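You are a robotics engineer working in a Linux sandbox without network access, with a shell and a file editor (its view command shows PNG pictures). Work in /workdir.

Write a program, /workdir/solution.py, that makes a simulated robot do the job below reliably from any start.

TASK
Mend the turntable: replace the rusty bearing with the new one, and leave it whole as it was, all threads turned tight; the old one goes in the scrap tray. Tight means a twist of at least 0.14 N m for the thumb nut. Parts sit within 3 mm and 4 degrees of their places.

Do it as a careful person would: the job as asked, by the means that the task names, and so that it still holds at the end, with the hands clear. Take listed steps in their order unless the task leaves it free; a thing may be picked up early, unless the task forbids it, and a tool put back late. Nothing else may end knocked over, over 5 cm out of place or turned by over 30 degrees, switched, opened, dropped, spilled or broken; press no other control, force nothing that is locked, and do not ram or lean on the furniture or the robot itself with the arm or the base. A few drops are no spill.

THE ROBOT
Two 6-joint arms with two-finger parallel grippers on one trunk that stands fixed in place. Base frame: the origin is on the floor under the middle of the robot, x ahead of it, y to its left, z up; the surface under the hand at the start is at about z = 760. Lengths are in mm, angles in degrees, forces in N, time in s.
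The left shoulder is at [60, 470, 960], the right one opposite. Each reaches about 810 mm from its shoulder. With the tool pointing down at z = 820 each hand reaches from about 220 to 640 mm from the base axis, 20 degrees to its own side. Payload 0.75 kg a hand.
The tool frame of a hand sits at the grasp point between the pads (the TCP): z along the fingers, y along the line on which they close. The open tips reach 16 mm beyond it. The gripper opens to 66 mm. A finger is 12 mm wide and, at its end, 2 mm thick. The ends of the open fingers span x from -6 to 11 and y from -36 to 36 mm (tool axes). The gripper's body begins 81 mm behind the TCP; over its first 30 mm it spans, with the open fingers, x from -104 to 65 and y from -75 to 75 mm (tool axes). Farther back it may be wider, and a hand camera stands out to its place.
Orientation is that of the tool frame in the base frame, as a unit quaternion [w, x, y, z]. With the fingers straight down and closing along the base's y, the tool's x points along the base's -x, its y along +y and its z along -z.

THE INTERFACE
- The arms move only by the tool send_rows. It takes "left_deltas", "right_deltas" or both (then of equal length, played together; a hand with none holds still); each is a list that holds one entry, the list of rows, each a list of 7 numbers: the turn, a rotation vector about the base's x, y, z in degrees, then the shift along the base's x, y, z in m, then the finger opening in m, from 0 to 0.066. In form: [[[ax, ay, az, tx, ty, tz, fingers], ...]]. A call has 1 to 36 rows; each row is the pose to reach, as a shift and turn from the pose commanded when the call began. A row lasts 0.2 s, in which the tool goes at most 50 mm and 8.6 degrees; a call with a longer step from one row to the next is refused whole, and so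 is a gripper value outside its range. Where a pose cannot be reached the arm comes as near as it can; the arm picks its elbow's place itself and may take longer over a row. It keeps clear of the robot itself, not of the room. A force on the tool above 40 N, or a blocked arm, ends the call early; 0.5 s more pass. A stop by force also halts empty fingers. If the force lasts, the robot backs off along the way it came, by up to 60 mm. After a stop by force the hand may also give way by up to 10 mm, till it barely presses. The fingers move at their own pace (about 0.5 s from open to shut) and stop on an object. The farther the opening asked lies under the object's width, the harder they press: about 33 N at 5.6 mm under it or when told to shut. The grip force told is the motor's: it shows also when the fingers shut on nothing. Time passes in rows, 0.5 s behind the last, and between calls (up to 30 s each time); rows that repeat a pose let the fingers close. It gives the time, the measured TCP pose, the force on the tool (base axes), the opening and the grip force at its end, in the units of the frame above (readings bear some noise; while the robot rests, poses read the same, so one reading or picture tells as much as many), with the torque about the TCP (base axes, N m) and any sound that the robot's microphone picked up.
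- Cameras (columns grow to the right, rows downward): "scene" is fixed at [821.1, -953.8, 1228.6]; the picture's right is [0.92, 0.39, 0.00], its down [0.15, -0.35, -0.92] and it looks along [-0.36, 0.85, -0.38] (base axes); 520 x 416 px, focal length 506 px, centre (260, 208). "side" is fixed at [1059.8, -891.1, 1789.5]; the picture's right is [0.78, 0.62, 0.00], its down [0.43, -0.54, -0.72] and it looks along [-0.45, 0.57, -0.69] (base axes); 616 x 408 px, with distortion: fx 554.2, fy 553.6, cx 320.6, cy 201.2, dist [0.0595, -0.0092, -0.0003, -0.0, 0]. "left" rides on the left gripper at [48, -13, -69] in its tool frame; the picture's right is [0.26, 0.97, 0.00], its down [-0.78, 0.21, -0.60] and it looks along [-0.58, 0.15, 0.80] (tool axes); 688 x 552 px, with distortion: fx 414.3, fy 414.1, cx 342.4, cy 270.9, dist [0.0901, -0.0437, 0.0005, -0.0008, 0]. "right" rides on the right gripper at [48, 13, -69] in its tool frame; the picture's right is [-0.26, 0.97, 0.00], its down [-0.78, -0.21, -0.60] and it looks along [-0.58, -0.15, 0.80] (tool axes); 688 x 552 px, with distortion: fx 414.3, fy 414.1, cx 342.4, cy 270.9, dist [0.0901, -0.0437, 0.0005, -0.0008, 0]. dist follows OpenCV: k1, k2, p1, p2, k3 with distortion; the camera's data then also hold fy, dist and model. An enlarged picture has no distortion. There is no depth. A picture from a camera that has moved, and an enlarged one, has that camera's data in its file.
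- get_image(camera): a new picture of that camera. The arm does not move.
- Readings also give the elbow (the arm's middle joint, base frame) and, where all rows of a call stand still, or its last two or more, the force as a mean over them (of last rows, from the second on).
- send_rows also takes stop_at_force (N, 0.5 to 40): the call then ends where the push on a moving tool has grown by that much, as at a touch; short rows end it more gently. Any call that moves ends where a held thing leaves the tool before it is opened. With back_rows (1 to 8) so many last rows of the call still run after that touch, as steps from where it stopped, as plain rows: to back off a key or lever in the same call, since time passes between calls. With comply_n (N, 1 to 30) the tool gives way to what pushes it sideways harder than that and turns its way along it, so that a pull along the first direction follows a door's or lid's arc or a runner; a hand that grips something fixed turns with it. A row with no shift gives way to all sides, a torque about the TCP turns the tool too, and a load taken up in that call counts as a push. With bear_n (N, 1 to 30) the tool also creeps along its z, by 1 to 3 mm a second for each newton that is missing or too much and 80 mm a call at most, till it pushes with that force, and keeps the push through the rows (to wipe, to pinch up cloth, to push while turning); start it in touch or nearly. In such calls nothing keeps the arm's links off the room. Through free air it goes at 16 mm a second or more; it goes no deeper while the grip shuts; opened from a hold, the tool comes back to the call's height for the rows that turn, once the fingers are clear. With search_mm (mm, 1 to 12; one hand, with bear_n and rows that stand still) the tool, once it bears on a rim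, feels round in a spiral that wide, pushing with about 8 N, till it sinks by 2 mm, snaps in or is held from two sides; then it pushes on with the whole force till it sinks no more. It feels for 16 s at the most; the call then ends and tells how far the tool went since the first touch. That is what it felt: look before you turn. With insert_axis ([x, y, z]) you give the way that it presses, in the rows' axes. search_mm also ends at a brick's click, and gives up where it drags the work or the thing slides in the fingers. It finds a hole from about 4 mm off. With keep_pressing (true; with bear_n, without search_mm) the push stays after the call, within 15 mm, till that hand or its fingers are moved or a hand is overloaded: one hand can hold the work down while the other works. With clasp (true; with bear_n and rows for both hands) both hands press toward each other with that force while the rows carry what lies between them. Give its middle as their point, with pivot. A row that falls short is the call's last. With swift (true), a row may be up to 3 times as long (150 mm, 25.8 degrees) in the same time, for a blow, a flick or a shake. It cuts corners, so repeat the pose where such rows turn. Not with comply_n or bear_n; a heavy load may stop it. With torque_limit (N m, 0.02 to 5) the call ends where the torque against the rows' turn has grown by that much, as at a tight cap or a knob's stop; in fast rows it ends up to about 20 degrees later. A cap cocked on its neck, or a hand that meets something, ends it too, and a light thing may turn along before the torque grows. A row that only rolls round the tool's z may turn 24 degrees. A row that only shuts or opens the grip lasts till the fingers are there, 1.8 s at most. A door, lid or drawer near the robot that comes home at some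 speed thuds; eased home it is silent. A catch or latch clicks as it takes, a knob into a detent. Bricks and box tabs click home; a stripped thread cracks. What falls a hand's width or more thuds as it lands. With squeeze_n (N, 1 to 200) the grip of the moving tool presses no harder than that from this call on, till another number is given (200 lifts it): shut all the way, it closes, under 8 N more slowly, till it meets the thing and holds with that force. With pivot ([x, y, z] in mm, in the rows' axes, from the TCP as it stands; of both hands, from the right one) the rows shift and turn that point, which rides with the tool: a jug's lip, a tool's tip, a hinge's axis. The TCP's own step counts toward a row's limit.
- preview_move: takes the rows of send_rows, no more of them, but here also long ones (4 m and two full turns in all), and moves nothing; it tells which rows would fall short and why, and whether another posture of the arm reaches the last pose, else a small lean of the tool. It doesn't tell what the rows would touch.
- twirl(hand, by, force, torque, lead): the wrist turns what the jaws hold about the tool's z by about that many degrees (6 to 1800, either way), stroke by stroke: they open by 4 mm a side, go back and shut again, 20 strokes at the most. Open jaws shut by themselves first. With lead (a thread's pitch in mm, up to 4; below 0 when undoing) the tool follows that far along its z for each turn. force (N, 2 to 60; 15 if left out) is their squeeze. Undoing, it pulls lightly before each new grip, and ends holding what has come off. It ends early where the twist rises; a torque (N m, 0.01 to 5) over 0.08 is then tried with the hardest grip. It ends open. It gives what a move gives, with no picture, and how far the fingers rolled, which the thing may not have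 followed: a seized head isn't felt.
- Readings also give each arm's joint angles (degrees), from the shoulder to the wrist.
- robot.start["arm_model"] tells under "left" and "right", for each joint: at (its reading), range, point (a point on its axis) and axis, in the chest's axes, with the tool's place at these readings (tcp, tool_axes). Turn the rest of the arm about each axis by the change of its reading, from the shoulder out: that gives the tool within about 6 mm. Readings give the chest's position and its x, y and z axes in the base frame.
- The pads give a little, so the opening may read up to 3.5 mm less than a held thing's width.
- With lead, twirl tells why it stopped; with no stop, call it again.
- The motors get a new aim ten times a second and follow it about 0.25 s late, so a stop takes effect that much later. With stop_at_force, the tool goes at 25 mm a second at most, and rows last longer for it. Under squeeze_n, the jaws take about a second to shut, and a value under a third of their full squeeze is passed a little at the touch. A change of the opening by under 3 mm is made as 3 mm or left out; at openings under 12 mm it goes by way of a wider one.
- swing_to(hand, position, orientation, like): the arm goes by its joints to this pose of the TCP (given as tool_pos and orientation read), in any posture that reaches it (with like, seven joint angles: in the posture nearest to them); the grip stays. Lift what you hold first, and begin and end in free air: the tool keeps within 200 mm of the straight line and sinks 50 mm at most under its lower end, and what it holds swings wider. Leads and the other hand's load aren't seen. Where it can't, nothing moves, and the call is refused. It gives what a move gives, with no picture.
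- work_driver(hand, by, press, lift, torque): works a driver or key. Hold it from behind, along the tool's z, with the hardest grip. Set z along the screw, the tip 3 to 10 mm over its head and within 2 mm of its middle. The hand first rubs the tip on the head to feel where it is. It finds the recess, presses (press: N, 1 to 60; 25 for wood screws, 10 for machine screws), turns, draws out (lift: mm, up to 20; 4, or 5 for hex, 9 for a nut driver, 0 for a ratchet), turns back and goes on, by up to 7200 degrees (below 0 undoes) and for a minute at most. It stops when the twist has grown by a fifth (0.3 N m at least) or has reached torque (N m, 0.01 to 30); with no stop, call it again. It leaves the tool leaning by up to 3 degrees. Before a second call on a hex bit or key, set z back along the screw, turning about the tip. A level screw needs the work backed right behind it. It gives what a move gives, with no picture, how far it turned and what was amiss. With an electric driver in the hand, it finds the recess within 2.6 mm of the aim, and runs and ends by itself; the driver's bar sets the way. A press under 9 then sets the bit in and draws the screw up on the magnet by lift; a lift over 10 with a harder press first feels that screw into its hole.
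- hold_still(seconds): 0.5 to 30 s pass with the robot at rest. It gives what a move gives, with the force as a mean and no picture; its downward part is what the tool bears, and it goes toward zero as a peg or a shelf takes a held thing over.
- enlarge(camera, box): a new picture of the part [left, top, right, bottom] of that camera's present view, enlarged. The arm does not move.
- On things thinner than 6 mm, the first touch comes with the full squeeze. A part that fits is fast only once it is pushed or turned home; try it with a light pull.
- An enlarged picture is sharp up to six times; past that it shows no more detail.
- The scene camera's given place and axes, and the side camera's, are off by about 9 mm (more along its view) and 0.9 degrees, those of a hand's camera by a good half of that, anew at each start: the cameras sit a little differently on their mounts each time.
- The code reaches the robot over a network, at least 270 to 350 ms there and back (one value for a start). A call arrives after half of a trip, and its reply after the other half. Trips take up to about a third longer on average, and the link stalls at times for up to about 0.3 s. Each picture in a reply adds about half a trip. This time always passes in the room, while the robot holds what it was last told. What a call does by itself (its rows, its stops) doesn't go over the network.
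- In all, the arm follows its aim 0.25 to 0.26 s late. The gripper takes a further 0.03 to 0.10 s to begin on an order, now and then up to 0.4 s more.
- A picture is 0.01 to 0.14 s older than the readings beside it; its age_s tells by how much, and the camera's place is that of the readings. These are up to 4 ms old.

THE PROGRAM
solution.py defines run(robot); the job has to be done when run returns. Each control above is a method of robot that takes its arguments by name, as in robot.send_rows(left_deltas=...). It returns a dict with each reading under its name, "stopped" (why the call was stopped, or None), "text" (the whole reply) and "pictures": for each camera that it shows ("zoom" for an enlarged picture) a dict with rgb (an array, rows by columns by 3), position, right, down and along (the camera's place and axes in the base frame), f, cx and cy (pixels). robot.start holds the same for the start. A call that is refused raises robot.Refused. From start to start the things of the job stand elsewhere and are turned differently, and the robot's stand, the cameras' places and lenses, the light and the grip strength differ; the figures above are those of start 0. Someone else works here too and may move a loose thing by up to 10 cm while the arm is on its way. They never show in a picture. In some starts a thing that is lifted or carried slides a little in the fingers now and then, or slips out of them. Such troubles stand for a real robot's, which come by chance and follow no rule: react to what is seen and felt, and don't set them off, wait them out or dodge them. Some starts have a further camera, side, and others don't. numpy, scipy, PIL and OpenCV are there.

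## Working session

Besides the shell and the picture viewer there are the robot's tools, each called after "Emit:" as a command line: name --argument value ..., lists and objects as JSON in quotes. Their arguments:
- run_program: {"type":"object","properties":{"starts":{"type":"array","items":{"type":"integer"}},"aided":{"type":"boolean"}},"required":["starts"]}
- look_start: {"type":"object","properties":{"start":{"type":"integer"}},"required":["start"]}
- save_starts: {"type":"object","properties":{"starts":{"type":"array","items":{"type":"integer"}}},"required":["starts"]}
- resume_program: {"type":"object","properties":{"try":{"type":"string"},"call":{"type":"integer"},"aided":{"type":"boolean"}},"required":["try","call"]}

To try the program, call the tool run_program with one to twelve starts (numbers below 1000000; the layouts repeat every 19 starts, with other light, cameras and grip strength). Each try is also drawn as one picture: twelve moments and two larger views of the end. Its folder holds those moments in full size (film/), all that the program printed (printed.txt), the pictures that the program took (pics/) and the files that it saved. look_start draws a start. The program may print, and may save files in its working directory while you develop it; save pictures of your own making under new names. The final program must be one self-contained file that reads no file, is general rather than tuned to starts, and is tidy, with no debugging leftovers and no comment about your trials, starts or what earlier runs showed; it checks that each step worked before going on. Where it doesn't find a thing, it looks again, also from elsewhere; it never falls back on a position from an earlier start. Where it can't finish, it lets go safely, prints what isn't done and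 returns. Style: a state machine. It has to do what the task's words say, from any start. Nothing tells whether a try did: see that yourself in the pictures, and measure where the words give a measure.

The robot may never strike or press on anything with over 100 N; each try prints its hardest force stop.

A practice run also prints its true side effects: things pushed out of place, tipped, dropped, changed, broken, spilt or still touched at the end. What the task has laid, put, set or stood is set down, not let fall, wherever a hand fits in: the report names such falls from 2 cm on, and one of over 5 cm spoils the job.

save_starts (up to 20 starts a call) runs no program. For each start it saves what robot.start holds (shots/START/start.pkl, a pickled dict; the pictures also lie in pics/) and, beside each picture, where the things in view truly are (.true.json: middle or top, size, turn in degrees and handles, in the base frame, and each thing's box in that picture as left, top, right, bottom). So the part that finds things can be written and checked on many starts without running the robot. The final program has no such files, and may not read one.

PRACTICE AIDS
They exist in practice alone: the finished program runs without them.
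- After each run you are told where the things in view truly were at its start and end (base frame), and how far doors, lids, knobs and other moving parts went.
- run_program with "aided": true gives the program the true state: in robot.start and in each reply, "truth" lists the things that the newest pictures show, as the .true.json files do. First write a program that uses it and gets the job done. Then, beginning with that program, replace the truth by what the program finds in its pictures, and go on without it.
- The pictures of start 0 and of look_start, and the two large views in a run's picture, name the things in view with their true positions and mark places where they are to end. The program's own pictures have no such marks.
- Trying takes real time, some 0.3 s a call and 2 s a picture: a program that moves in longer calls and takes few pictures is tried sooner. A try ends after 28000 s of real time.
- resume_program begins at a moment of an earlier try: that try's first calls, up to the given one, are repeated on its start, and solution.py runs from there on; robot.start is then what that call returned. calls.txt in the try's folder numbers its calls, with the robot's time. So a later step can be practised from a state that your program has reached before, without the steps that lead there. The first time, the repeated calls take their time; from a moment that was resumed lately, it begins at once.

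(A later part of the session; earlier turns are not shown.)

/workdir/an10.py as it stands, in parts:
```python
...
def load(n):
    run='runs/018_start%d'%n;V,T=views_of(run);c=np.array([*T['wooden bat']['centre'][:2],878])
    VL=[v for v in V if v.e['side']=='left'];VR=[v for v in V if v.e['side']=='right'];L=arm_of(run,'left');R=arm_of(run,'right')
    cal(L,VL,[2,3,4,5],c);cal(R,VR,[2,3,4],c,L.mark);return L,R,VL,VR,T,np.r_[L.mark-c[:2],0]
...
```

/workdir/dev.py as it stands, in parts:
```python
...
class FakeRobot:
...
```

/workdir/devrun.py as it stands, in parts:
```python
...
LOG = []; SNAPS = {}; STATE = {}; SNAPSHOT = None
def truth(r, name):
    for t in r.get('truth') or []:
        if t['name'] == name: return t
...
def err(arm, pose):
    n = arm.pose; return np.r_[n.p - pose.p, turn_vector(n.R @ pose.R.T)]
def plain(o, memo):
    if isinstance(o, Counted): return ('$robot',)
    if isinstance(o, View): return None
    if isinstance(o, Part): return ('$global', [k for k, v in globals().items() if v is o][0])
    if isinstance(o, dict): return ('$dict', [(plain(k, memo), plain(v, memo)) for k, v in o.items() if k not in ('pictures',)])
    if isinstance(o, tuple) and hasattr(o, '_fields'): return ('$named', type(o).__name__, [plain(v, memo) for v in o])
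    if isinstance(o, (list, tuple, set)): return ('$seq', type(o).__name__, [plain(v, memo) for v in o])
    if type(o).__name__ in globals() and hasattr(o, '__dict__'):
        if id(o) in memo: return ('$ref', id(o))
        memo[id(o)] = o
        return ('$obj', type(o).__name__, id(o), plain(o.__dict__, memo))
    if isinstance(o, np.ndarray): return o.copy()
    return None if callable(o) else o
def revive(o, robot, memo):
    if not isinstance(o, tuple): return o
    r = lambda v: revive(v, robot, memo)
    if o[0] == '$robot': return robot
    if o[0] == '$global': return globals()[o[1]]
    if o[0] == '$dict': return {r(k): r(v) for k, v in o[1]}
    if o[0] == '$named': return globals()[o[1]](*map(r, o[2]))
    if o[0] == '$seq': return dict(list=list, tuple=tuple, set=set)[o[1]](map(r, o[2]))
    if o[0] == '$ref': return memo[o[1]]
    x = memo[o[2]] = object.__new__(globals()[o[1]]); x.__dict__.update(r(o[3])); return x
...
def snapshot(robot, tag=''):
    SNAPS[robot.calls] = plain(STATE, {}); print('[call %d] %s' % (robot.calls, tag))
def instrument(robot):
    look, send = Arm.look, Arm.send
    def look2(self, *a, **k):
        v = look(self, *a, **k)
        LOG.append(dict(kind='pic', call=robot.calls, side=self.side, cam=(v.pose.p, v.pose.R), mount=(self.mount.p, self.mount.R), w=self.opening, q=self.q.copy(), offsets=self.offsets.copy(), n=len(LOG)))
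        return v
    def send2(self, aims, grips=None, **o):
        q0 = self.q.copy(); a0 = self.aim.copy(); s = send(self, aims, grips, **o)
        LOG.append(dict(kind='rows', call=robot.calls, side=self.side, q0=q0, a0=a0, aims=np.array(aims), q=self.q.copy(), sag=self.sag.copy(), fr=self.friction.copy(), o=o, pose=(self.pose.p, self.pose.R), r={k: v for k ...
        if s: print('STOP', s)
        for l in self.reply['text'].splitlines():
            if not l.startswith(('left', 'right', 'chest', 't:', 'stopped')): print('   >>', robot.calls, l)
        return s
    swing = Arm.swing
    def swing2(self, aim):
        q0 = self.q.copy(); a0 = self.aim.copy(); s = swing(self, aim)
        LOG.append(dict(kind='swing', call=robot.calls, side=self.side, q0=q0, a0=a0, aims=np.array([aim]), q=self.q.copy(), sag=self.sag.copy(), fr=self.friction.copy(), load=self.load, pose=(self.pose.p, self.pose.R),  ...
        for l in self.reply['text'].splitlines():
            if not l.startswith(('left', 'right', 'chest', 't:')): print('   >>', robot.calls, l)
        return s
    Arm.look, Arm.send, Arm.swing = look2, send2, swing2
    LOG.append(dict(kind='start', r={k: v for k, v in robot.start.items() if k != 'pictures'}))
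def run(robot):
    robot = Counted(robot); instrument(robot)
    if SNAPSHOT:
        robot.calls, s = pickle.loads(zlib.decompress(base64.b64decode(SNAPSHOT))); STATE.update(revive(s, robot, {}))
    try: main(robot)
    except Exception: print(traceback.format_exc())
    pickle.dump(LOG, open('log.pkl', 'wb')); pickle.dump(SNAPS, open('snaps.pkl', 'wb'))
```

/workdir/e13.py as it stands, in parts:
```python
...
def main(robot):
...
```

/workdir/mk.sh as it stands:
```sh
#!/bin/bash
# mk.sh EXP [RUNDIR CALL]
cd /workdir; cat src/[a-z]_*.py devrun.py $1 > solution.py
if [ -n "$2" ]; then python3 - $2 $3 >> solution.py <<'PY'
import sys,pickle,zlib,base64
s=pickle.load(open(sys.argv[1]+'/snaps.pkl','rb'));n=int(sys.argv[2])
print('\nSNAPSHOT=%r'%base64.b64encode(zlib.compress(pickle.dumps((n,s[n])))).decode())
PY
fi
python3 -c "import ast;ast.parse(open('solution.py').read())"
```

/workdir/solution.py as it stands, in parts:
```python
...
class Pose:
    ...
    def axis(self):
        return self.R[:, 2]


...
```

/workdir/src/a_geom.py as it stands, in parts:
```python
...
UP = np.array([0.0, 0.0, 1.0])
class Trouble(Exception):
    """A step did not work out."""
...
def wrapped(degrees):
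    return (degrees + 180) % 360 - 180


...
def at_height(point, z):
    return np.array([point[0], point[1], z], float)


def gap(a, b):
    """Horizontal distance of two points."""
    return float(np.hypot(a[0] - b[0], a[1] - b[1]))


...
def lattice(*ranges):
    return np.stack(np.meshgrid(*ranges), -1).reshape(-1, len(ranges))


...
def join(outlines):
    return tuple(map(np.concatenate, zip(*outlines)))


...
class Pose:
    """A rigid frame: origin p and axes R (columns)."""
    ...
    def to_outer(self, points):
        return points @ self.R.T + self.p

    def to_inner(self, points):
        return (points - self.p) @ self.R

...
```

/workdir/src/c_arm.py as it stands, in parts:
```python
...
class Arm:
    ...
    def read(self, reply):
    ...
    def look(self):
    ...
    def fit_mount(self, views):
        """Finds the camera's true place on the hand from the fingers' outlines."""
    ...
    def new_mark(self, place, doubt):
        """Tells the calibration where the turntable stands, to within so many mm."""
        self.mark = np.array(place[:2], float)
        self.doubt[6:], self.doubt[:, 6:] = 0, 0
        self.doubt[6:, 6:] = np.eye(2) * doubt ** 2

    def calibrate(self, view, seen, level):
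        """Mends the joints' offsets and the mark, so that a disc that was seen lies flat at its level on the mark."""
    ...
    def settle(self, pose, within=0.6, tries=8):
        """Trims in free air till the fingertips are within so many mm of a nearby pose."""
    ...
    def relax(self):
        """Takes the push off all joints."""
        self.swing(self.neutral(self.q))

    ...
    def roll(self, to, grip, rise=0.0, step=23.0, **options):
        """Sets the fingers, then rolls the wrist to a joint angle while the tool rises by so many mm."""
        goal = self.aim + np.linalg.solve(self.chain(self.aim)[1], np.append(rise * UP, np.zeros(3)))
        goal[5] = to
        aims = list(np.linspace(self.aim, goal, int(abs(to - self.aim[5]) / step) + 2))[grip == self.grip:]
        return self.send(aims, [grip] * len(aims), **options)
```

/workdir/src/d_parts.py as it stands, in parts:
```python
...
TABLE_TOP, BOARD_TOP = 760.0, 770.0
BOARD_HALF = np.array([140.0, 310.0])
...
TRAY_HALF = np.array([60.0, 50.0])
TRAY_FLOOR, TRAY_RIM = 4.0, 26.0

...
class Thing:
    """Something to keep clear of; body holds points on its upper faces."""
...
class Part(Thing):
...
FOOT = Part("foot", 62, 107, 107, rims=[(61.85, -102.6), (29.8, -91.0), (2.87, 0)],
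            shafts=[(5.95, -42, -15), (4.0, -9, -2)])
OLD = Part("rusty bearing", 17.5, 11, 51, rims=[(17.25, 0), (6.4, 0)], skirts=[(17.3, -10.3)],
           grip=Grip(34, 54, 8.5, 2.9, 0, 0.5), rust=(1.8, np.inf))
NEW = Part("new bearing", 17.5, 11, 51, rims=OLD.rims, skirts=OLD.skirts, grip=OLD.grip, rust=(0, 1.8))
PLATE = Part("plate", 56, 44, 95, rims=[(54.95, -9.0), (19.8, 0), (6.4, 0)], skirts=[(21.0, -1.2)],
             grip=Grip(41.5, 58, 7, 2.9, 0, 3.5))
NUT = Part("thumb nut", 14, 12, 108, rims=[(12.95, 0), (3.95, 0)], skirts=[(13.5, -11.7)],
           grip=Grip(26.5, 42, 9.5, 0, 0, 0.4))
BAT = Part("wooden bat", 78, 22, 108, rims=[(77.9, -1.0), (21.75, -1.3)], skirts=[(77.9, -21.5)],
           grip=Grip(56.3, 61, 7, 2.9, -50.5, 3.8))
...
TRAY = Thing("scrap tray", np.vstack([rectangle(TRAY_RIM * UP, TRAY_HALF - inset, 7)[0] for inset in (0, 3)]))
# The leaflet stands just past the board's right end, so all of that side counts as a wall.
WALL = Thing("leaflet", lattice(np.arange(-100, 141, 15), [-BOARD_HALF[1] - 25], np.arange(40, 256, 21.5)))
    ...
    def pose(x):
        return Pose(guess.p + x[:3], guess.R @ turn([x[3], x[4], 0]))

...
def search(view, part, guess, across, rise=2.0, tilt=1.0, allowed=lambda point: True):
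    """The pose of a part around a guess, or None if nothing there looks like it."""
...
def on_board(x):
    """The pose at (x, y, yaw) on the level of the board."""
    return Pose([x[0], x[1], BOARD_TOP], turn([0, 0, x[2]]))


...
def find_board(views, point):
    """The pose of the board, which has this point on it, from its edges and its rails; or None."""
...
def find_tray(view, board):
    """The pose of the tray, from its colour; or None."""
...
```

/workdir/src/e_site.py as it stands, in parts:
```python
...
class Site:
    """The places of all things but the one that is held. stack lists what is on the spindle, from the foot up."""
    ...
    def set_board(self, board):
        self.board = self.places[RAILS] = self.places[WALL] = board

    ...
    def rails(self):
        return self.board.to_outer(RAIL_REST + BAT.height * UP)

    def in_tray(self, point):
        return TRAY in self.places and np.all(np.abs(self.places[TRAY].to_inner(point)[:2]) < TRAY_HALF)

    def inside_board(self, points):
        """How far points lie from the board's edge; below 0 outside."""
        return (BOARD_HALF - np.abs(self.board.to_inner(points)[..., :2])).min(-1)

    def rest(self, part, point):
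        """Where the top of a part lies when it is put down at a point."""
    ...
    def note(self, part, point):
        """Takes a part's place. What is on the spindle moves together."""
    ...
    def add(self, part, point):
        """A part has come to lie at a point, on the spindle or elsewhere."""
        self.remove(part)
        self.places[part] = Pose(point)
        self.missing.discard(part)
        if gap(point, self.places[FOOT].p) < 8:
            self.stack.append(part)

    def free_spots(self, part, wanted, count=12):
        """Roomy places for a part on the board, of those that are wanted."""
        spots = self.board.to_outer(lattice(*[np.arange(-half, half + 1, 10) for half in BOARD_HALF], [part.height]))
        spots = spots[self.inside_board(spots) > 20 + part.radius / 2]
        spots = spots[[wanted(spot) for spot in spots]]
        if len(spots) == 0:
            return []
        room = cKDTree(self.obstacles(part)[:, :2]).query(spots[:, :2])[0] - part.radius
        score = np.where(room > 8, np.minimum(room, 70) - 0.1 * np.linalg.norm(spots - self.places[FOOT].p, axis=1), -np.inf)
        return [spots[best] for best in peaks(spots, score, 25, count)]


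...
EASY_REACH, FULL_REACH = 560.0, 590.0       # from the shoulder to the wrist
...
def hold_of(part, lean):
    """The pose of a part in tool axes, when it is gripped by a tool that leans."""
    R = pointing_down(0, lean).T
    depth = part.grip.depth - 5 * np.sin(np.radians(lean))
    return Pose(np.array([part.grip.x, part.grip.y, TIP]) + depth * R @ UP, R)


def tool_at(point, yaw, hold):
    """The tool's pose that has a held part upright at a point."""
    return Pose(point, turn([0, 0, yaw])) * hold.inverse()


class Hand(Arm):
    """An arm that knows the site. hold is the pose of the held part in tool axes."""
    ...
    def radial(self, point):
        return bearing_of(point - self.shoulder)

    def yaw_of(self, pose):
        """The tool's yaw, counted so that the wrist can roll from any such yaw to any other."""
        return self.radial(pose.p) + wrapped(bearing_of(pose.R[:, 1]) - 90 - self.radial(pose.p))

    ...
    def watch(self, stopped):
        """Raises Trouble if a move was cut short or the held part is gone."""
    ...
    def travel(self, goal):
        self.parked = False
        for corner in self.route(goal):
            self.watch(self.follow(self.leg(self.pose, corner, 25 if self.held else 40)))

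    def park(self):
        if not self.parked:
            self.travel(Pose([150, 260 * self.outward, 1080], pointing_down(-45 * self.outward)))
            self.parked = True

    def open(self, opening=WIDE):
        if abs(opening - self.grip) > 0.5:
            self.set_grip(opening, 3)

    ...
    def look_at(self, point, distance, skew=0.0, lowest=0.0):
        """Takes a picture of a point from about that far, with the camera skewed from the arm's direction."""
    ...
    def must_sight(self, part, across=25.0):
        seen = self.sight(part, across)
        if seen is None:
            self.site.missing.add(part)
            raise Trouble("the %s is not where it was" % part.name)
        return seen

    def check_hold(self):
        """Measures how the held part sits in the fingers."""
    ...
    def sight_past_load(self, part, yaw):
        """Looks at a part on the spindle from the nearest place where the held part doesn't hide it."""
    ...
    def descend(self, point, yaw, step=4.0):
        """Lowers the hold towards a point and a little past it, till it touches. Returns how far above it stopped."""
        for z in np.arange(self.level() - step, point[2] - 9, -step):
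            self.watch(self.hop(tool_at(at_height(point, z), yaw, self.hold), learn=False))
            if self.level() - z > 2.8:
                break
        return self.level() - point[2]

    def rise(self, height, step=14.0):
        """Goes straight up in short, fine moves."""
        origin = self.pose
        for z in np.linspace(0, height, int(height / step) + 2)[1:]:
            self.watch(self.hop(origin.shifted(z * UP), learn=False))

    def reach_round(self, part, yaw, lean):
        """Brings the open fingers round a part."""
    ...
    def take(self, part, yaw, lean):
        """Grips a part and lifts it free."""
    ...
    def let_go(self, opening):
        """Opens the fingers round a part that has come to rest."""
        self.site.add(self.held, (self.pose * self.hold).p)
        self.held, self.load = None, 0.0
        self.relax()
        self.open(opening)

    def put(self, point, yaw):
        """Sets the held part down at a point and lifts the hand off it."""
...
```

```bash
cd /workdir && cat >> src/e_site.py <<'EOF'

    # -- work on the spindle

    def thread_on(self, yaw):
        """Lowers the held part over the spindle till it rests on its seat; the nut, till it rests on the thread."""
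        part = self.held
        self.sight_past_load(PLATE if PLATE in self.site.stack else FOOT, yaw)
        seat = self.site.seat(part) + (THREAD if part is NUT else 0) * UP
        entry = self.site.seat(NUT) + (part.height + 4) * UP
        self.travel(tool_at(entry + 8 * UP, yaw, self.hold))
        self.check_hold()
        self.settle(tool_at(entry, yaw, self.hold), 0.5)
        for _ in range(5):
            if self.descend(seat, yaw) < 2.2:
                return
            self.settle(tool_at(at_height(seat, self.level() + 3), yaw, self.hold), 0.5, 3)
        self.rise(max(entry[2] + 8 - self.level(), 5))
        raise Trouble("the %s doesn't go onto the spindle" % part.name)

    def wrist_end(self, way):
        """The wrist's angle at the end of a stroke; way 1 undoes the nut, and way -1 does it up."""
        return -162 * way * np.sign(self.axes[5] @ self.home.axis)

    def regrip_nut(self, way):
        """Rolls the open fingers back round the nut, ready for a stroke. Returns how far it stands over its seat."""
        self.relax()
        self.watch(self.roll(self.wrist_end(-way), NUT.grip.opening))
        nut = self.must_sight(NUT, 8).p
        self.hold = hold_of(NUT, 0)
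        self.settle(tool_at(nut, self.yaw_of(self.pose), self.hold), 0.8)
        return nut[2] - self.site.seat(NUT)[2]
EOF
sed -i 's/^TRAY_FLOOR, TRAY_RIM = 4.0, 26.0/TRAY_FLOOR, TRAY_RIM = 4.0, 26.0\nTHREAD, PITCH = 7.0, 1.25                       # how far the nut rises till it is free, and how far in a turn/' src/d_parts.py
sed -i 's/grip=Grip(26.5, 42, 9.5/grip=Grip(26.5, 38, 9.5/' src/d_parts.py
cat > src/f_job.py <<'EOF'


# ---------------------------------------------------------------- the job

class State(Enum):
    """The steps of the job, in their order."""
    SURVEY = "find the things"
    BAT_OFF = "take the bat off"
    UNSCREW = "unscrew the thumb nut"
    NUT_OFF = "take the thumb nut off"
    PLATE_OFF = "take the plate off"
    OLD_OFF = "put the rusty bearing in the scrap tray"
    NEW_ON = "fit the new bearing"
    PLATE_ON = "put the plate back"
    NUT_ON = "put the thumb nut back"
    TIGHTEN = "tighten the thumb nut"
    BAT_ON = "put the bat back"
    CHECK = "check the work and clear the hands"
    DONE = "done"


Plan = namedtuple("Plan", "effort hand lean yaw target")

SECOND_GRIP = 15.0      # the effort of setting a part down on its way
TRIES = 6               # of each step


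class Job:
    def __init__(self, robot):
        self.robot, self.site = robot, Site()
        self.hands = [Hand(robot, side, self.site) for side in ("left", "right")]
        self.main = self.hands[0]
        self.state, self.failures = State.SURVEY, 0

    def use(self, hand):
        for other in self.hands:
            if other is not hand:
                other.park()
        return hand

    def nearest(self, point):
        return min(self.hands, key=lambda hand: gap(hand.shoulder, point))

    # -- finding things

    def scout(self, hand, points, distance):
        """Yields a picture of each point from high up, once the camera's place on the hand is known."""
        for point in points:
            view = self.use(hand).look_at(point, distance, 25 * hand.outward * (-1) ** self.failures, lowest=1060)
            if hand.mount is hand.stated_mount:
                wide = hand.look()
                hand.open(30)
                fitted = hand.fit_mount([wide, hand.look()])
                hand.open()
                if not fitted:
                    continue
                view = hand.view()
            yield point, view

    def find_turntable(self, hand, points):
        """Finds the turntable by its bat, and calibrates a hand on it from several sides."""
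        for point, view in self.scout(hand, points, 280):
            seen = search(view, BAT, Pose(point), 150, 20, 5)
            if seen:
                break
        else:
            raise Trouble("the %s hand doesn't see the turntable" % hand.side)
        hand.new_mark(*((self.site.seat(BAT), 2) if hand is not self.hands[0] else (seen.p, 1000)))
        for distance, skew in ((190, 45), (190, -45), (150, 0), (None, None)):
            if seen is None:
                raise Trouble("the %s hand has lost sight of the turntable" % hand.side)
            hand.calibrate(view, seen, BOARD_TOP + BAT.seat)
            self.site.note(BAT, at_height(hand.mark, BOARD_TOP + BAT.seat))
            if distance:
                view = hand.look_at(self.site.seat(BAT), distance, skew)
                seen = search(view, BAT, self.site.places[BAT], 35, 20, 5)

    def spot(self, hand, thing, point, levels):
        """Whether a thing is seen around a point, and then also from near by. Notes where."""
        site = self.site
        view = hand.look_at(point, 330 if thing is TRAY else 270, 15 * hand.outward * (-1) ** self.failures)
        if thing is TRAY:
            site.places[TRAY] = find_tray(view, site.board)
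        for level in levels:
            seen = search(view, thing, Pose(at_height(point, level)), 170, 10, 3, lambda p: site.inside_board(p) > -70)
            if seen:
                site.places[thing] = Pose(seen.p)
                seen = search(hand.look_at(seen.p, 150), thing, seen, 15, 8, 3)
            site.places[thing] = seen
            if seen:
                break
        return site.places[thing] is not None or site.places.pop(thing)

    def find(self, thing, last):
        """Looks for a thing around the last place that it was thought to be at, and then all over the board."""
        site, levels = self.site, []
        if thing is not TRAY:
            levels = [BOARD_TOP + thing.height] + [site.rails()[2]] * (thing is BAT)
            if gap(last, site.places[FOOT].p) < 30:
                levels.insert(0, BOARD_TOP + thing.seat)
        site.places.pop(thing, None)
        around = site.board.to_outer(lattice([-75, 75], [-240, -80, 80, 240], [0]))
        for point in [last, *sorted(around, key=lambda point: gap(point, last))]:
            if self.spot(self.use(self.nearest(point)), thing, point, levels):
                site.missing.discard(thing)
                if thing is not TRAY:
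                    site.add(thing, site.places[thing].p)
                return
        site.places[thing] = Pose(last)
        raise Trouble("the %s is nowhere to be seen" % thing.name)

    # -- carrying things

    def plan(self, part, source, hands, targets):
        """The easiest way for one of the hands to bring a part to one of some (target, further effort)."""
        best = Plan(np.inf, None, 0, 0, None)
        for hand in hands:
            for lean, skew in lattice([0, 8, 16, 24], np.arange(-150, 151, 15)):
                yaw, hold = hand.radial(source) + skew, hold_of(part, lean)
                first = 0.7 * lean + hand.effort(part, source, yaw, hold)
                for target, further in targets:
                    if first + further < best.effort:
                        effort = first + further + hand.effort(part, target, yaw, hold)
                        best = min(best, Plan(effort, hand, lean, yaw, target), key=lambda plan: plan.effort)
        return best

    def plan_to(self, part, target, hands):
        """The first leg of a part's way to a target, where one of the hands is to put it."""
        source = self.site.places[part].p
        takers = [self.main] if part in self.site.stack else self.hands
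        best = self.plan(part, source, [hand for hand in hands if hand in takers], [(target, 0)])
        if best.effort > SECOND_GRIP:
            spots = self.site.free_spots(part, lambda spot: all(gap(spot, hand.shoulder) < 600 for hand in self.hands), 8)
            onward = [(spot, SECOND_GRIP + self.plan(part, spot, hands, [(target, 0)]).effort) for spot in spots]
            best = min(best, self.plan(part, source, takers, onward), key=lambda plan: plan.effort)
        return best

    def plan_aside(self, part):
        site = self.site
        spots = [site.rails()] if part is BAT else site.free_spots(part, lambda spot: gap(spot, self.main.shoulder) < 560)
        return self.plan(part, site.places[part].p, [self.main], [(spot, 0.2 * k) for k, spot in enumerate(spots)])

    def pick_up(self, part, plan):
        if plan.hand is None:
            raise Trouble("no hand gets at the %s" % part.name)
        self.use(plan.hand).take(part, plan.yaw, plan.lean)
        return plan.hand

    def take_off(self, part):
        if part in self.site.stack:
            plan = self.plan_aside(part)
            self.pick_up(part, plan).put(plan.target, plan.yaw)

    def pick_up_for(self, part, target, hands):
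        """Gets a part into a hand that reaches a target, by way of the other hand if need be."""
        for _ in range(3):
            plan = self.plan_to(part, target, hands)
            hand = self.pick_up(part, plan)
            if plan.target is target:
                return plan
            hand.put(plan.target, plan.yaw)
        raise Trouble("the %s can't be brought within reach" % part.name)

    def put_on(self, part):
        if part not in self.site.stack:
            plan = self.pick_up_for(part, self.site.seat(part), [self.main])
            self.main.thread_on(plan.yaw)
            if part is NUT:
                return
            self.main.let_go(part.grip.opening)
            self.main.rise(part.grip.depth + 14)
            self.main.must_sight(part, 8)

    # -- the steps

    def survey(self):
        site, (left, right) = self.site, self.hands
        for hand in self.hands:
            if not hand.parked:
                hand.travel(Pose(at_height(hand.pose.p, 1080), hand.pose.R))
        self.find_turntable(left, lattice([350, 460], [80, 220, -40], [BOARD_TOP + BAT.seat]))
        middle = at_height(site.seat(BAT), BOARD_TOP)
        views = [view for _, view in self.scout(left, middle + [[0, -120, 0], [50, 210, 0], [-80, 170, 0]], 385)]
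        board = find_board(views, middle)
        if board is None:
            raise Trouble("the board is not to be seen")
        site.set_board(board)
        self.find_turntable(right, site.seat(BAT) + [[0, 0, 0], [0, -80, 0], [-60, 0, 0]])
        self.main = self.nearest(middle)
        self.find(TRAY, board.to_outer(np.array([20, -200, 0])))
        self.find(NEW, board.to_outer(np.array([-30, -170, 0])))
        return State.BAT_OFF

    def bat_off(self):
        self.take_off(BAT)
        return State.UNSCREW

    def unscrew(self):
        hand = self.use(self.main)
        hand.reach_round(NUT, hand.radial(self.site.seat(NUT)), 0)
        heights = [hand.regrip_nut(1)]
        while len(heights) < 2 or heights[-1] < THREAD - 1.5 or heights[-1] - heights[-2] > 0.4 * PITCH:
            if len(heights) > 3 and heights[-1] - heights[-4] < PITCH:
                raise Trouble("the thumb nut doesn't come loose")
            hand.watch(hand.roll(hand.wrist_end(1), 0))
            heights.append(hand.regrip_nut(1))
        hand.rise(NUT.grip.depth + 5)
        return State.NUT_OFF

    def nut_off(self):
        self.take_off(NUT)
        return State.PLATE_OFF

    def plate_off(self):
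        self.take_off(PLATE)
        return State.OLD_OFF

    def old_off(self):
        site = self.site
        if not site.in_tray(site.places[OLD].p):
            plan = self.pick_up_for(OLD, site.rest(OLD, site.places[TRAY].p), self.hands)
            plan.hand.put(plan.target, plan.yaw)
        return State.NEW_ON

    def new_on(self):
        self.put_on(NEW)
        return State.PLATE_ON

    def plate_on(self):
        self.put_on(PLATE)
        return State.NUT_ON

    def nut_on(self):
        self.put_on(NUT)
        return State.TIGHTEN

    def step(self):
        for thing in list(self.site.missing):
            self.find(thing, self.site.places[thing].p)
        self.state = getattr(self, self.state.name.lower())()
EOF
cat > an12.py <<'EOF'
# offline planner test on true layouts
from dev import *
import time,sys
for n in map(int,sys.argv[1:]) if len(sys.argv)>1 else range(19):
    st=pickle.load(open('shots/%d/start.pkl'%n,'rb'));T={}
    for f in glob.glob('shots/%d/pics/*.true.json'%n):
        j=json.load(open(f));T.update({t['name']:t for t in (j if isinstance(j,list) else j.get('things',j.get('truth')))})
    J=Job(FakeRobot(st));S=J.site;c=lambda k,z:np.array([*T[k]['centre'][:2],z]);t0=time.process_time()
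    S.set_board(on_board(c('repair board',T['repair board']['yaw']+90)));S.places[TRAY]=on_board(c('scrap tray',T['scrap tray']['yaw']));S.note(BAT,c('wooden bat',878));S.add(NEW,c('new bearing',781))
    out=[]
    def do(part,p):
        if p.hand is None: out.append(part.name+' NONE');return False
        out.append('%s %s e%.0f l%d s%d%s'%(part.name[:3],p.hand.side[0],p.effort,p.lean,p.yaw-p.hand.radial(S.places[part].p),'' if gap(p.target,S.seat(BAT))<5 or S.in_tray(p.target) or part is BAT else S.board.to_inner(p.target)[:2].round().astype(int).tolist()));S.add(part,p.target);return True
    for part in (BAT,NUT,PLATE): do(part,J.plan_aside(part))
    for part,t,h in [(OLD,S.rest(OLD,S.places[TRAY].p),J.hands)]+[(p,S.seat(p),[J.main]) for p in (NEW,PLATE,NUT,BAT)]:
        for _ in range(3):
            p=J.plan_to(part,t,h)
            if not do(part,p) or p.target is t: break
    print(n,'%.0fs'%(time.process_time()-t0),' | '.join(out))
EOF
python3 an12.py
```

```text
0 3s woo l e10 l0 s135 | thu l e5 l0 s0[-90, 110] | pla l e4 l0 s15[90, 60] | rus l e60 l0 s0[-110, -130] | rus r e44 l24 s-90 | new l e21 l24 s45 | pla l e4 l0 s0 | thu l e4 l0 s0 | woo l e10 l0 s105
1 3s woo l e6 l0 s-45 | thu l e2 l0 s15[-110, 200] | pla l e0 l0 s0[-90, 110] | rus l e59 l0 s-15[-110, -120] | rus r e43 l24 s-90 | new l e15 l16 s30 | pla l e0 l0 s0 | thu l e1 l0 s0 | woo l e5 l0 s-75
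2 3s woo l e10 l0 s-45 | thu l e1 l0 s0[-110, 240] | pla l e0 l0 s0[-90, 150] | rus l e32 l0 s-15[-110, -80] | rus r e16 l0 s-30 | new r e26 l8 s-45[-110, -80] | new l e1 l0 s0 | pla l e0 l0 s0 | thu l e1 l0 s-15 | woo l e11 l0 s-15
3 2s woo l e11 l0 s15 | thu l e2 l0 s0[-110, 270] | pla l e0 l0 s0[-90, 140] | rus l e29 l0 s-15[-110, -50] | rus r e14 l0 s-45 | new r e33 l0 s-45[-100, -80] | new l e2 l0 s15 | pla l e0 l0 s0 | thu l e0 l0 s0 | woo l e10 l8 s-60
4 1s woo l e5 l0 s-30 | thu l e2 l0 s0[70, 50] | pla l e0 l0 s0[-90, 100] | rus l e39 l24 s-15 | new l e6 l8 s0 | pla l e0 l0 s0 | thu l e1 l0 s-15 | woo l e6 l0 s-75
5 2s woo l e11 l8 s-30 | thu l e2 l0 s15[-110, 220] | pla l e0 l0 s0[-90, 120] | rus l e36 l8 s0[-110, -130] | rus r e15 l0 s-75 | new l e20 l24 s30 | pla l e0 l0 s0 | thu l e2 l0 s0 | woo l e10 l8 s-60
6 2s woo l e11 l0 s15 | thu l e2 l0 s0[-110, 240] | pla l e0 l0 s0[-90, 150] | rus l e35 l0 s0[-100, -20] | rus r e19 l8 s-30 | new l e13 l16 s0 | pla l e0 l0 s0 | thu l e1 l0 s0 | woo l e11 l0 s0
7 1s woo l e11 l0 s30 | thu l e6 l0 s15[-110, 220] | pla l e3 l0 s0[-90, 120] | rus l e43 l8 s0[-110, -140] | rus r e18 l0 s-60 | new r e54 l16 s30[-110, -110] | new l e9 l0 s-45 | pla l e3 l0 s0 | thu l e4 l0 s0 | woo l e11 l0 s0
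8 1s woo l e11 l0 s135 | thu l e6 l8 s0[-100, 90] | pla l e6 l8 s-15[-90, -70] | rus l e62 l0 s-30[-110, 30] | rus r e39 l8 s30 | new r e81 l24 s-45[-110, 30] | new l e7 l8 s-15 | pla l e6 l8 s0 | thu l e6 l8 s0 | woo l e11 l0 s120
9 2s woo l e11 l0 s15 | thu l e2 l0 s15[-110, 240] | pla l e0 l0 s0[-90, 140] | rus l e38 l8 s15[-110, -120] | rus r e16 l0 s-60 | new l e13 l16 s15 | pla l e0 l0 s0 | thu l e1 l0 s-15 | woo l e11 l0 s-60
10 2s woo l e8 l0 s-45 | thu l e3 l0 s15[-110, 220] | pla l e0 l0 s0[-90, 120] | rus l e58 l0 s0[-110, -130] | rus r e42 l24 s-90 | new l e12 l16 s0 | pla l e0 l0 s0 | thu l e1 l0 s0 | woo l e6 l0 s-75
11 2s woo l e11 l0 s15 | thu l e3 l0 s15[-110, 240] | pla l e1 l0 s0[-90, 130] | rus l e54 l8 s0[-110, -110] | rus r e27 l0 s0 | new l e22 l24 s-30 | pla l e1 l0 s0 | thu l e2 l0 s0 | woo l e11 l0 s0
12 3s woo l e5 l0 s-45 | thu l e3 l0 s-15[-90, -100] | pla l e0 l0 s0[-90, 120] | rus l e38 l0 s0[-10, -100] | rus r e22 l0 s90 | new l e15 l16 s0 | pla l e0 l0 s0 | thu l e1 l0 s0 | woo l e7 l0 s-60
13 2s woo l e11 l0 s30 | thu l e5 l0 s15[-110, 220] | pla l e2 l0 s0[-90, 120] | rus l e41 l8 s15[-110, -120] | rus r e18 l0 s-60 | new l e14 l16 s15 | pla l e2 l0 s0 | thu l e3 l0 s0 | woo l e11 l0 s0
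14 1s woo l e5 l0 s-44 | thu l e2 l0 s0[80, 40] | pla l e1 l0 s0[-90, 110] | rusty bearing NONE | new l e22 l24 s45 | pla l e1 l0 s-15 | thu l e1 l0 s-14 | woo l e7 l0 s-75
15 3s woo l e5 l0 s-30 | thu l e2 l0 s15[-110, 240] | pla l e0 l0 s0[-90, 130] | rus l e34 l0 s-15[-110, -100] | rus r e18 l8 s0 | new l e16 l8 s60 | pla l e0 l0 s0 | thu l e1 l0 s0 | woo l e5 l0 s-60
16 2s woo l e5 l0 s-45 | thu l e2 l0 s15[-110, 220] | pla l e0 l0 s0[-90, 130] | rus l e70 l0 s0[-20, -110] | rus r e43 l16 s-60 | new l e1 l0 s0 | pla l e0 l0 s0 | thu l e1 l0 s0 | woo l e5 l0 s-75
17 1s woo l e10 l0 s135 | thu l e6 l0 s0[-110, 250] | plate NONE | rus l e88 l24 s45[-110, -70] | rus r e52 l0 s29 | new r e43 l8 s0[-110, -80] | new l e20 l16 s60 | pla l e6 l8 s0 | thu l e5 l0 s-15 | woo l e12 l0 s15
18 2s woo l e9 l0 s-30 | thu l e2 l0 s0[-110, 130] | pla l e1 l0 s15[90, 50] | rusty bearing NONE | new l e21 l24 s-15 | pla l e1 l0 s0 | thu l e1 l0 s-15 | woo l e6 l0 s-75
```

```bash
cd /workdir && python3 - <<'EOF'
s=open('src/d_parts.py').read()
i=s.index('# The leaflet stands');j=s.index('\n\n\n# ---',i)
s=s[:i]+'''# The leaflet's easel stands just past the board's right end; this ridge holds it with room to spare.
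EASEL = Thing("leaflet", np.array([[x, -BOARD_HALF[1] - y, z] for y in (25, 60, 110, 160, 220, 280, 340, 400)
                                   for z in np.linspace(0, 255, 13) for x in np.linspace(-145 + 0.53 * z, 100 - 0.2 * z, 9)]))'''+s[j:]
open('src/d_parts.py','w').write(s)
s=open('src/e_site.py').read()
s=s.replace("self.places[WALL]","self.places[EASEL]").replace("> 20 + part.radius / 2]","> 28 + part.radius / 7]")
open('src/e_site.py','w').write(s)
s=open('src/f_job.py').read()
i=s.index('    def plan_aside(');j=s.index('    def pick_up(')
s=s[:i]+'''    def spots_aside(self, part):
        """Places of rest, the best first. The nut leaves room for the plate, and both for the other hand."""
        site, main = self.site, self.main
        if part is BAT:
            return [site.rails()]
        taken = self.spots_aside(PLATE)[:1] if part is NUT else []

        def suits(spot):
            return gap(spot, main.shoulder) < EASY_REACH and all(gap(spot, other) > PLATE.radius + 45 for other in taken)

        return (site.free_spots(part, lambda spot: suits(spot) and spot[1] * main.outward > 90)
                or site.free_spots(part, suits))

    def plan_aside(self, part):
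        targets = [(spot, 0.3 * rank) for rank, spot in enumerate(self.spots_aside(part))]
        return self.plan(part, self.site.places[part].p, [self.main], targets)

'''+s[j:]
open('src/f_job.py','w').write(s)
EOF
python3 an12.py | cut -c1-260
```

```text
0 4s woo l e10 l0 s135 | thu l e5 l0 s15[-110, 210] | pla l e3 l0 s0[-100, 80] | rus l e39 l0 s0[-100, -140] | rus r e23 l8 s-90 | new l e21 l24 s45 | pla l e3 l0 s0 | thu l e4 l0 s0 | woo l e10 l0 s105
1 4s woo l e6 l0 s-45 | thu l e2 l0 s0[-110, 250] | pla l e0 l0 s0[-100, 130] | rus l e35 l0 s-15[-100, -150] | rus r e20 l8 s-60 | new l e15 l16 s30 | pla l e0 l0 s0 | thu l e1 l0 s-15 | woo l e5 l0 s-75
2 3s woo l e10 l0 s-45 | thu l e1 l0 s0[-110, 260] | pla l e0 l0 s0[-100, 150] | rus l e31 l0 s0[-100, -70] | rus r e16 l0 s-75 | new r e27 l8 s-60[-100, -70] | new l e1 l0 s0 | pla l e0 l0 s0 | thu l e1 l0 s-15 | woo l e11 l0 s-15
3 2s woo l e11 l0 s15 | thu l e1 l0 s0[-100, 270] | pla l e0 l0 s0[-100, 150] | rus l e31 l0 s0[-100, -80] | rus r e14 l0 s-45 | new r e33 l0 s-45[-100, -80] | new l e2 l0 s15 | pla l e0 l0 s0 | thu l e1 l0 s0 | woo l e10 l8 s-60
4 1s woo l e5 l0 s-30 | thu l e1 l0 s0[70, 50] | pla l e0 l0 s0[-100, 100] | rus l e38 l24 s0 | new l e6 l8 s0 | pla l e0 l0 s0 | thu l e1 l0 s-15 | woo l e6 l0 s-75
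5 2s woo l e11 l8 s-30 | thu l e1 l0 s0[-110, 260] | pla l e0 l0 s0[-100, 120] | rus l e35 l0 s0[-100, -120] | rus r e15 l0 s-75 | new l e20 l24 s30 | pla l e0 l0 s0 | thu l e1 l0 s-15 | woo l e10 l8 s-60
6 3s woo l e11 l0 s15 | thu l e1 l0 s0[-100, 280] | pla l e0 l0 s0[-100, 160] | rus l e35 l0 s0[-100, -20] | rus r e19 l8 s-30 | new l e13 l16 s0 | pla l e0 l0 s0 | thu l e1 l0 s0 | woo l e11 l0 s0
7 2s woo l e11 l0 s30 | thu l e5 l0 s0[-100, 270] | pla l e3 l0 s0[-100, 120] | rus l e51 l8 s-45[-100, -130] | rus r e22 l0 s-60 | new r e54 l16 s45[-100, -130] | new l e13 l8 s-30 | pla l e3 l0 s0 | thu l e4 l0 s-15 | woo l e11 l0 s0
8 2s woo l e11 l0 s135 | thu l e6 l8 s0[-100, 270] | pla l e6 l8 s0[-100, 120] | rus l e30 l0 s-15[-100, -30] | rus r e12 l0 s-60 | new r e29 l8 s-45[-90, -60] | new l e3 l0 s0 | pla l e6 l8 s0 | thu l e6 l8 s0 | woo l e11 l0 s120
9 2s woo l e11 l0 s15 | thu l e1 l0 s0[-110, 260] | pla l e0 l0 s0[-100, 150] | rus l e48 l0 s-30[-100, -90] | rus r e25 l0 s-60 | new l e13 l16 s15 | pla l e0 l0 s0 | thu l e1 l0 s-15 | woo l e11 l0 s-60
10 3s woo l e8 l0 s-45 | thu l e2 l0 s15[-110, 250] | pla l e0 l0 s0[-100, 120] | rus l e35 l0 s-15[-100, -130] | rus r e20 l8 s-60 | new l e12 l16 s0 | pla l e0 l0 s0 | thu l e1 l0 s-15 | woo l e6 l0 s-75
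11 2s woo l e11 l0 s15 | thu l e3 l0 s15[-100, 270] | pla l e1 l0 s0[-100, 130] | rus l e74 l8 s0[-100, -100] | rus r e37 l0 s45 | new l e22 l24 s-30 | pla l e1 l0 s0 | thu l e2 l0 s-15 | woo l e11 l0 s0
12 2s woo l e5 l0 s-45 | thu l e1 l0 s15[-100, 270] | pla l e0 l0 s0[-100, 120] | rus l e31 l0 s-15[-100, -70] | rus r e15 l0 s-45 | new l e15 l16 s0 | pla l e0 l0 s0 | thu l e1 l0 s-15 | woo l e7 l0 s-60
13 3s woo l e11 l0 s30 | thu l e3 l0 s15[-110, 240] | pla l e2 l0 s0[-100, 120] | rus l e47 l0 s-90[-100, -60] | rus r e25 l0 s120 | new l e14 l16 s15 | pla l e2 l0 s0 | thu l e3 l0 s0 | woo l e11 l0 s0
14 2s woo l e5 l0 s-44 | thu l e2 l0 s30[-100, 160] | pla l e1 l0 s15[70, 40] | rus l e56 l0 s0[-100, -170] | rus r e41 l24 s-45 | new l e22 l24 s45 | pla l e1 l0 s0 | thu l e2 l0 s15 | woo l e7 l0 s-75
15 3s woo l e5 l0 s-30 | thu l e2 l0 s0[-100, 270] | pla l e0 l0 s0[-100, 140] | rus l e38 l0 s-30[-100, -100] | rus r e21 l8 s0 | new l e16 l8 s60 | pla l e0 l0 s0 | thu l e1 l0 s0 | woo l e5 l0 s-60
16 2s woo l e5 l0 s-45 | thu l e2 l0 s0[-100, 270] | pla l e0 l0 s0[-100, 140] | rus l e58 l24 s30[-100, -200] | rus r e22 l0 s-45 | new l e1 l0 s0 | pla l e0 l0 s0 | thu l e1 l0 s-30 | woo l e5 l0 s-75
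17 1s woo l e10 l0 s135 | thu l e16 l8 s15[-50, 270] | pla l e4 l0 s0[-100, 180] | rusty bearing NONE | new l e25 l24 s15 | pla l e4 l0 s0 | thu l e16 l8 s0 | woo l e12 l0 s15
18 3s woo l e9 l0 s-30 | thu l e1 l0 s0[110, 60] | pla l e0 l0 s0[-100, 110] | rus l e41 l0 s0[-100, -160] | rus r e25 l8 s-60 | new l e21 l24 s-15 | pla l e0 l0 s0 | thu l e1 l0 s-15 | woo l e6 l0 s-75
```

```bash
cd /workdir && python3 - <<'EOF'
s=open('src/f_job.py').read()
i=s.index('    def plan(');j=s.index('    def plan_to(')
s=s[:i]+'''    def plan(self, part, source, hands, targets):
        """The easiest way for one of the hands to bring a part to one of some (target, further effort).

        The bat is not turned on its way, so that it comes back as it was.
        """
        best = Plan(np.inf, None, 0, 0, None, 0)
        yaws = np.arange(-180, 180, 15)
        turning = np.abs(wrapped(yaws[:, None] - yaws)) * (10 if part is BAT else 0.04)
        for hand in hands:
            for lean in (0, 8, 16, 24):
                hold = hold_of(part, lean)
                taking = 0.7 * lean + np.array([hand.effort(part, source, yaw, hold) for yaw in yaws])
                for target, further in targets:
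                    if taking.min() + further < best.effort:
                        efforts = taking[:, None] + turning + [hand.effort(part, target, yaw, hold) for yaw in yaws] + further
                        first, last = np.unravel_index(efforts.argmin(), efforts.shape)
                        if efforts.min() < best.effort:
                            best = Plan(efforts.min(), hand, lean, yaws[first], target, yaws[last])
        return best

'''+s[j:]
s=s.replace('"effort hand lean yaw target"','"effort hand lean yaw target end_yaw"').replace("plan.target, plan.yaw","plan.target, plan.end_yaw").replace("thread_on(plan.yaw)","thread_on(plan.end_yaw)")
open('src/f_job.py','w').write(s)
EOF
sed -i "s/p.yaw-p.hand.radial(S.places\[part\].p),/wrapped(p.yaw-p.hand.radial(S.places[part].p)),wrapped(p.end_yaw-p.hand.radial(p.target)),/; s/l%d s%d%s/l%d s%d>%d%s/" an12.py; python3 an12.py 0 4 7 11 13 14 16 17| cut -c1-300
```

```text
0 4s woo l e10 l0 s137>105 | thu l e5 l0 s2>-4[-110, 210] | pla l e3 l0 s2>0[-100, 80] | rus l e38 l0 s-12>2[-100, -140] | rus r e22 l8 s-77>-58 | new l e21 l24 s45>2 | pla l e3 l0 s0>2 | thu l e4 l0 s-4>2 | woo l e10 l0 s105>137
4 2s woo l e4 l0 s-31>-70 | thu l e1 l0 s13>-6[70, 50] | pla l e0 l0 s-1>-10[-100, 100] | rus l e38 l24 s-1>5 | new l e6 l8 s-11>-1 | pla l e0 l0 s-10>-1 | thu l e1 l0 s-6>13 | woo l e4 l0 s-70>-31
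7 2s woo l e11 l0 s144>114 | thu l e5 l0 s9>-17[-100, 270] | pla l e3 l0 s9>2[-100, 120] | rus l e48 l8 s-50>-40[-100, -130] | rus r e19 l0 s-147>-36 | new r e55 l16 s45>2[-100, -130] | new l e14 l8 s-40>-50 | pla l e3 l0 s2>9 | thu l e4 l0 s-17>9 | woo l e11 l0 s114>144
11 2s woo l e11 l0 s15>-12 | thu l e3 l0 s0>-5[-100, 270] | pla l e1 l0 s0>-3[-100, 130] | rus l e66 l8 s0>9[-100, -100] | rus r e30 l0 s56>26 | new l e20 l24 s-22>-14 | pla l e1 l0 s-3>0 | thu l e2 l0 s-5>0 | woo l e11 l0 s-12>15
13 3s woo l e11 l0 s20>-6 | thu l e3 l0 s5>-10[-110, 240] | pla l e2 l0 s5>3[-100, 120] | rus l e42 l0 s-84>-73[-100, -60] | rus r e20 l0 s132>142 | new l e14 l16 s16>5 | pla l e2 l0 s3>5 | thu l e3 l0 s-10>5 | woo l e11 l0 s-6>20
14 3s woo l e5 l0 s-45>-82 | thu l e2 l0 s14>7[-100, 160] | pla l e1 l0 s14>-2[70, 40] | rus l e57 l0 s0>11[-100, -170] | rus r e42 l24 s-28>-28 | new l e20 l24 s38>14 | pla l e1 l0 s-2>14 | thu l e1 l0 s7>14 | woo l e5 l0 s-82>-45
16 3s woo l e5 l0 s-44>-73 | thu l e2 l0 s0>-30[-100, 270] | pla l e0 l0 s0>-7[-100, 140] | rus l e61 l8 s-14>2[-100, -170] | rus r e31 l0 s60>-31 | new l e1 l0 s14>0 | pla l e0 l0 s-7>0 | thu l e1 l0 s-30>0 | woo l e5 l0 s-73>-44
17 1s woo l e10 l0 s131>110 | thu l e16 l8 s11>-10[-50, 270] | pla l e5 l0 s11>3[-100, 180] | rus l e59 l8 s-3>8[-100, -60] | rus r e35 l0 s141>56 | new l e23 l24 s6>-3 | pla l e5 l0 s3>11 | thu l e15 l8 s-10>11 | woo l e10 l0 s110>131
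```

```bash
cd /workdir
python3 - <<'EOF'
s=open('devrun.py').read()
s=s.replace("if isinstance(o, Part): return","if isinstance(o, Enum): return ('$enum', o.name)\n    if isinstance(o, Thing): return")
s=s.replace("    if o[0] == '$robot': return robot\n","    if o[0] == '$robot': return robot\n    if o[0] == '$enum': return State[o[1]]\n")
s=s.replace("SNAPS[robot.calls] = plain(STATE, {}); print('[call %d] %s' % (robot.calls, tag))","SNAPS[robot.calls] = plain(STATE, {}); print('[%d t%.0f] %s' % (robot.calls, robot.last['t'], tag))")
s=s.replace("print('   >>', robot.calls, l)","diag('   >>', l)").replace("if s: print('STOP', s)","if s: diag('STOP', s)")
s=s.replace("def instrument(robot):","DIAG = []; ROBOT = []\ndef diag(*a): DIAG.append('%d ' % ROBOT[0].calls + ' '.join(str(x) for x in a))\ndef instrument(robot):\n    ROBOT.append(robot)")
s=s.replace("    pickle.dump(LOG, open","    open('diag.txt', 'w').write('\\n'.join(DIAG) + '\\n')\n    pickle.dump(LOG, open")
open('devrun.py','w').write(s)
EOF
cat > dj.py <<'EOF'
NAMES={'foot':'turntable foot','plate':'turntable plate'}
def true_of(part,r=None):
    t=truth(r or ROBOT[0].last,NAMES.get(part.name,part.name))
    return t and (np.array([*t['centre'][:2],t['foot_top_z'][1]]),t.get('tilt'))
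def wrap(cls,name,after):
    f=getattr(cls,name)
    def g(self,*a,**k):
        r=f(self,*a,**k);after(self,r,*a,**k);return r
    setattr(cls,name,g)
def d_sight(self,r,part,*a,**k):
    t=true_of(part)
    diag('sight',self.side,part.name,'NONE' if r is None else '%s ax %s'%(r.p,np.degrees(r.axis[:2])),'d',t and r and r.p-t[0],'true',t)
def d_hold(self,r):
    t=true_of(self.held);P=self.pose*self.hold
    diag('hold',self.held.name,self.hold.p,'ax',np.degrees(self.hold.axis[:2]),'world ax',np.degrees(P.axis[:2]),'d',t and P.p-t[0],'true',t,'w',self.opening)
def d_hop(self,r,pose,learn=True):
    diag('  hop' if learn else '  HOP',self.side,pose.p,'err',err(self,pose),'Fz',self.reply[self.side+'_contact_force'][2])
_refine=refine
def refine(view,part,*a,**k):
    s=_refine(view,part,*a,**k);REF.append((part.name,round(s.support,2),round(s.visible,2)));return s
REF=[]
def d_ref(self,r,*a,**k):
    if REF: diag('     fits',sorted(REF,key=lambda x:-x[1])[:3]);REF.clear()
wrap(Hand,'sight',d_sight);wrap(Hand,'check_hold',d_hold);wrap(Arm,'hop',d_hop)
for n in ('sight','check_hold','look_at'): wrap(Hand,n,d_ref)
wrap(Hand,'descend',lambda s,r,*a,**k:diag('descend left',r))
wrap(Hand,'regrip_nut',lambda s,r,*a,**k:diag('nut height %.2f'%r))
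wrap(Hand,'travel',lambda s,r,goal:diag(' travel',s.side,goal.p,'yaw %.0f'%s.yaw_of(goal),'err',err(s,goal)))
wrap(Job,'pick_up',lambda s,r,part,plan:diag('took',part.name,plan.hand.side,'e%.0f lean %d yaw %d'%(plan.effort,plan.lean,plan.yaw),'to',plan.target,plan.end_yaw))
EOF
cat > e14.py <<'EOF'
def main(robot):
    J=STATE.get('J') or Job(robot);STATE['J']=J
    while J.state is not State.TIGHTEN:
        snapshot(robot,J.state.name);diag('=====',J.state.name);J.step()
    snapshot(robot,'end')
EOF
sed -i 's/devrun.py \$1/devrun.py dj.py $1/' mk.sh; ./mk.sh e14.py; wc -l solution.py
```

```text
1500 solution.py
```

Emit:
run_program --starts '[2]' --aided true

```text
start 2: the program ran to its end; ended at 66 s after 44 calls; force stops 0; side effects: none; picture: runs/019_start2/film.png
truly, at the start (base frame, mm): turntable foot middle [398.0, 103.0, 824.0], turned -113.0 degrees; new bearing middle [371.0, -119.0, 776.0], turned 93.0 degrees; turntable plate middle [398.0, 103.0, 843.0], turned -113.0 degrees; wooden bat middle [398.0, 103.0, 867.0], turned -113.0 degrees; thumb nut middle [398.0, 103.0, 872.0], turned -113.0 degrees; rusty bearing middle [398.0, 103.0, 816.0], turned -113.0 degrees; whirler scrap top [464.0, -155.0, 774.0], turned -92.0 degrees; scrap tray middle [464.0, -155.0, 783.0], turned -92.0 degrees; repair board middle [413.0, 72.0, 778.0], turned -92.0 degrees; turntable leaflet middle [391.0, -484.0, 893.0], turned -87.0 degrees; painted plate middle [699.0, -17.0, 771.0], turned -90.0 degrees
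truly, at the end (base frame, mm): turntable foot middle [398.0, 103.0, 824.0], turned -113.0 degrees; new bearing middle [371.0, -119.0, 776.0], turned 93.0 degrees; wooden bat middle [398.0, 103.0, 867.0], turned -113.0 degrees; thumb nut middle [398.0, 103.0, 872.0], turned -113.0 degrees; rusty bearing middle [398.0, 103.0, 816.0], turned -113.0 degrees; whirler scrap top [464.0, -155.0, 774.0], turned -92.0 degrees; scrap tray middle [464.0, -155.0, 783.0], turned -92.0 degrees; repair board middle [413.0, 72.0, 778.0], turned -92.0 degrees; painted plate middle [699.0, -17.0, 771.0], turned -90.0 degrees; turntable leaflet middle [391.0, -484.0, 893.0], turned -87.0 degrees; braided cord middle [683.0, -360.0, 766.0]; glaze chart middle [778.0, -247.0, 760.0], turned -108.0 degrees; order slip middle [778.0, -261.0, 761.0], turned -99.0 degrees
[0 t0] SURVEY
Traceback (most recent call last):
  File "solution.py", line 1463, in run
    try: main(robot)
         ~~~~^^^^^^^
  File "solution.py", line 1499, in main
    snapshot(robot,J.state.name);diag('=====',J.state.name);J.step()
    ~~~~~~~~^^^^^^^^^^^^^^^^^^^^
  File "solution.py", line 1433, in snapshot
    SNAPS[robot.calls] = plain(STATE, {}); print('[%d t%.0f] %s' % (robot.calls, robot.last['t'], tag))
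                                                                                 ~~~~~~~~~~^^^^^
KeyError: 't'
```

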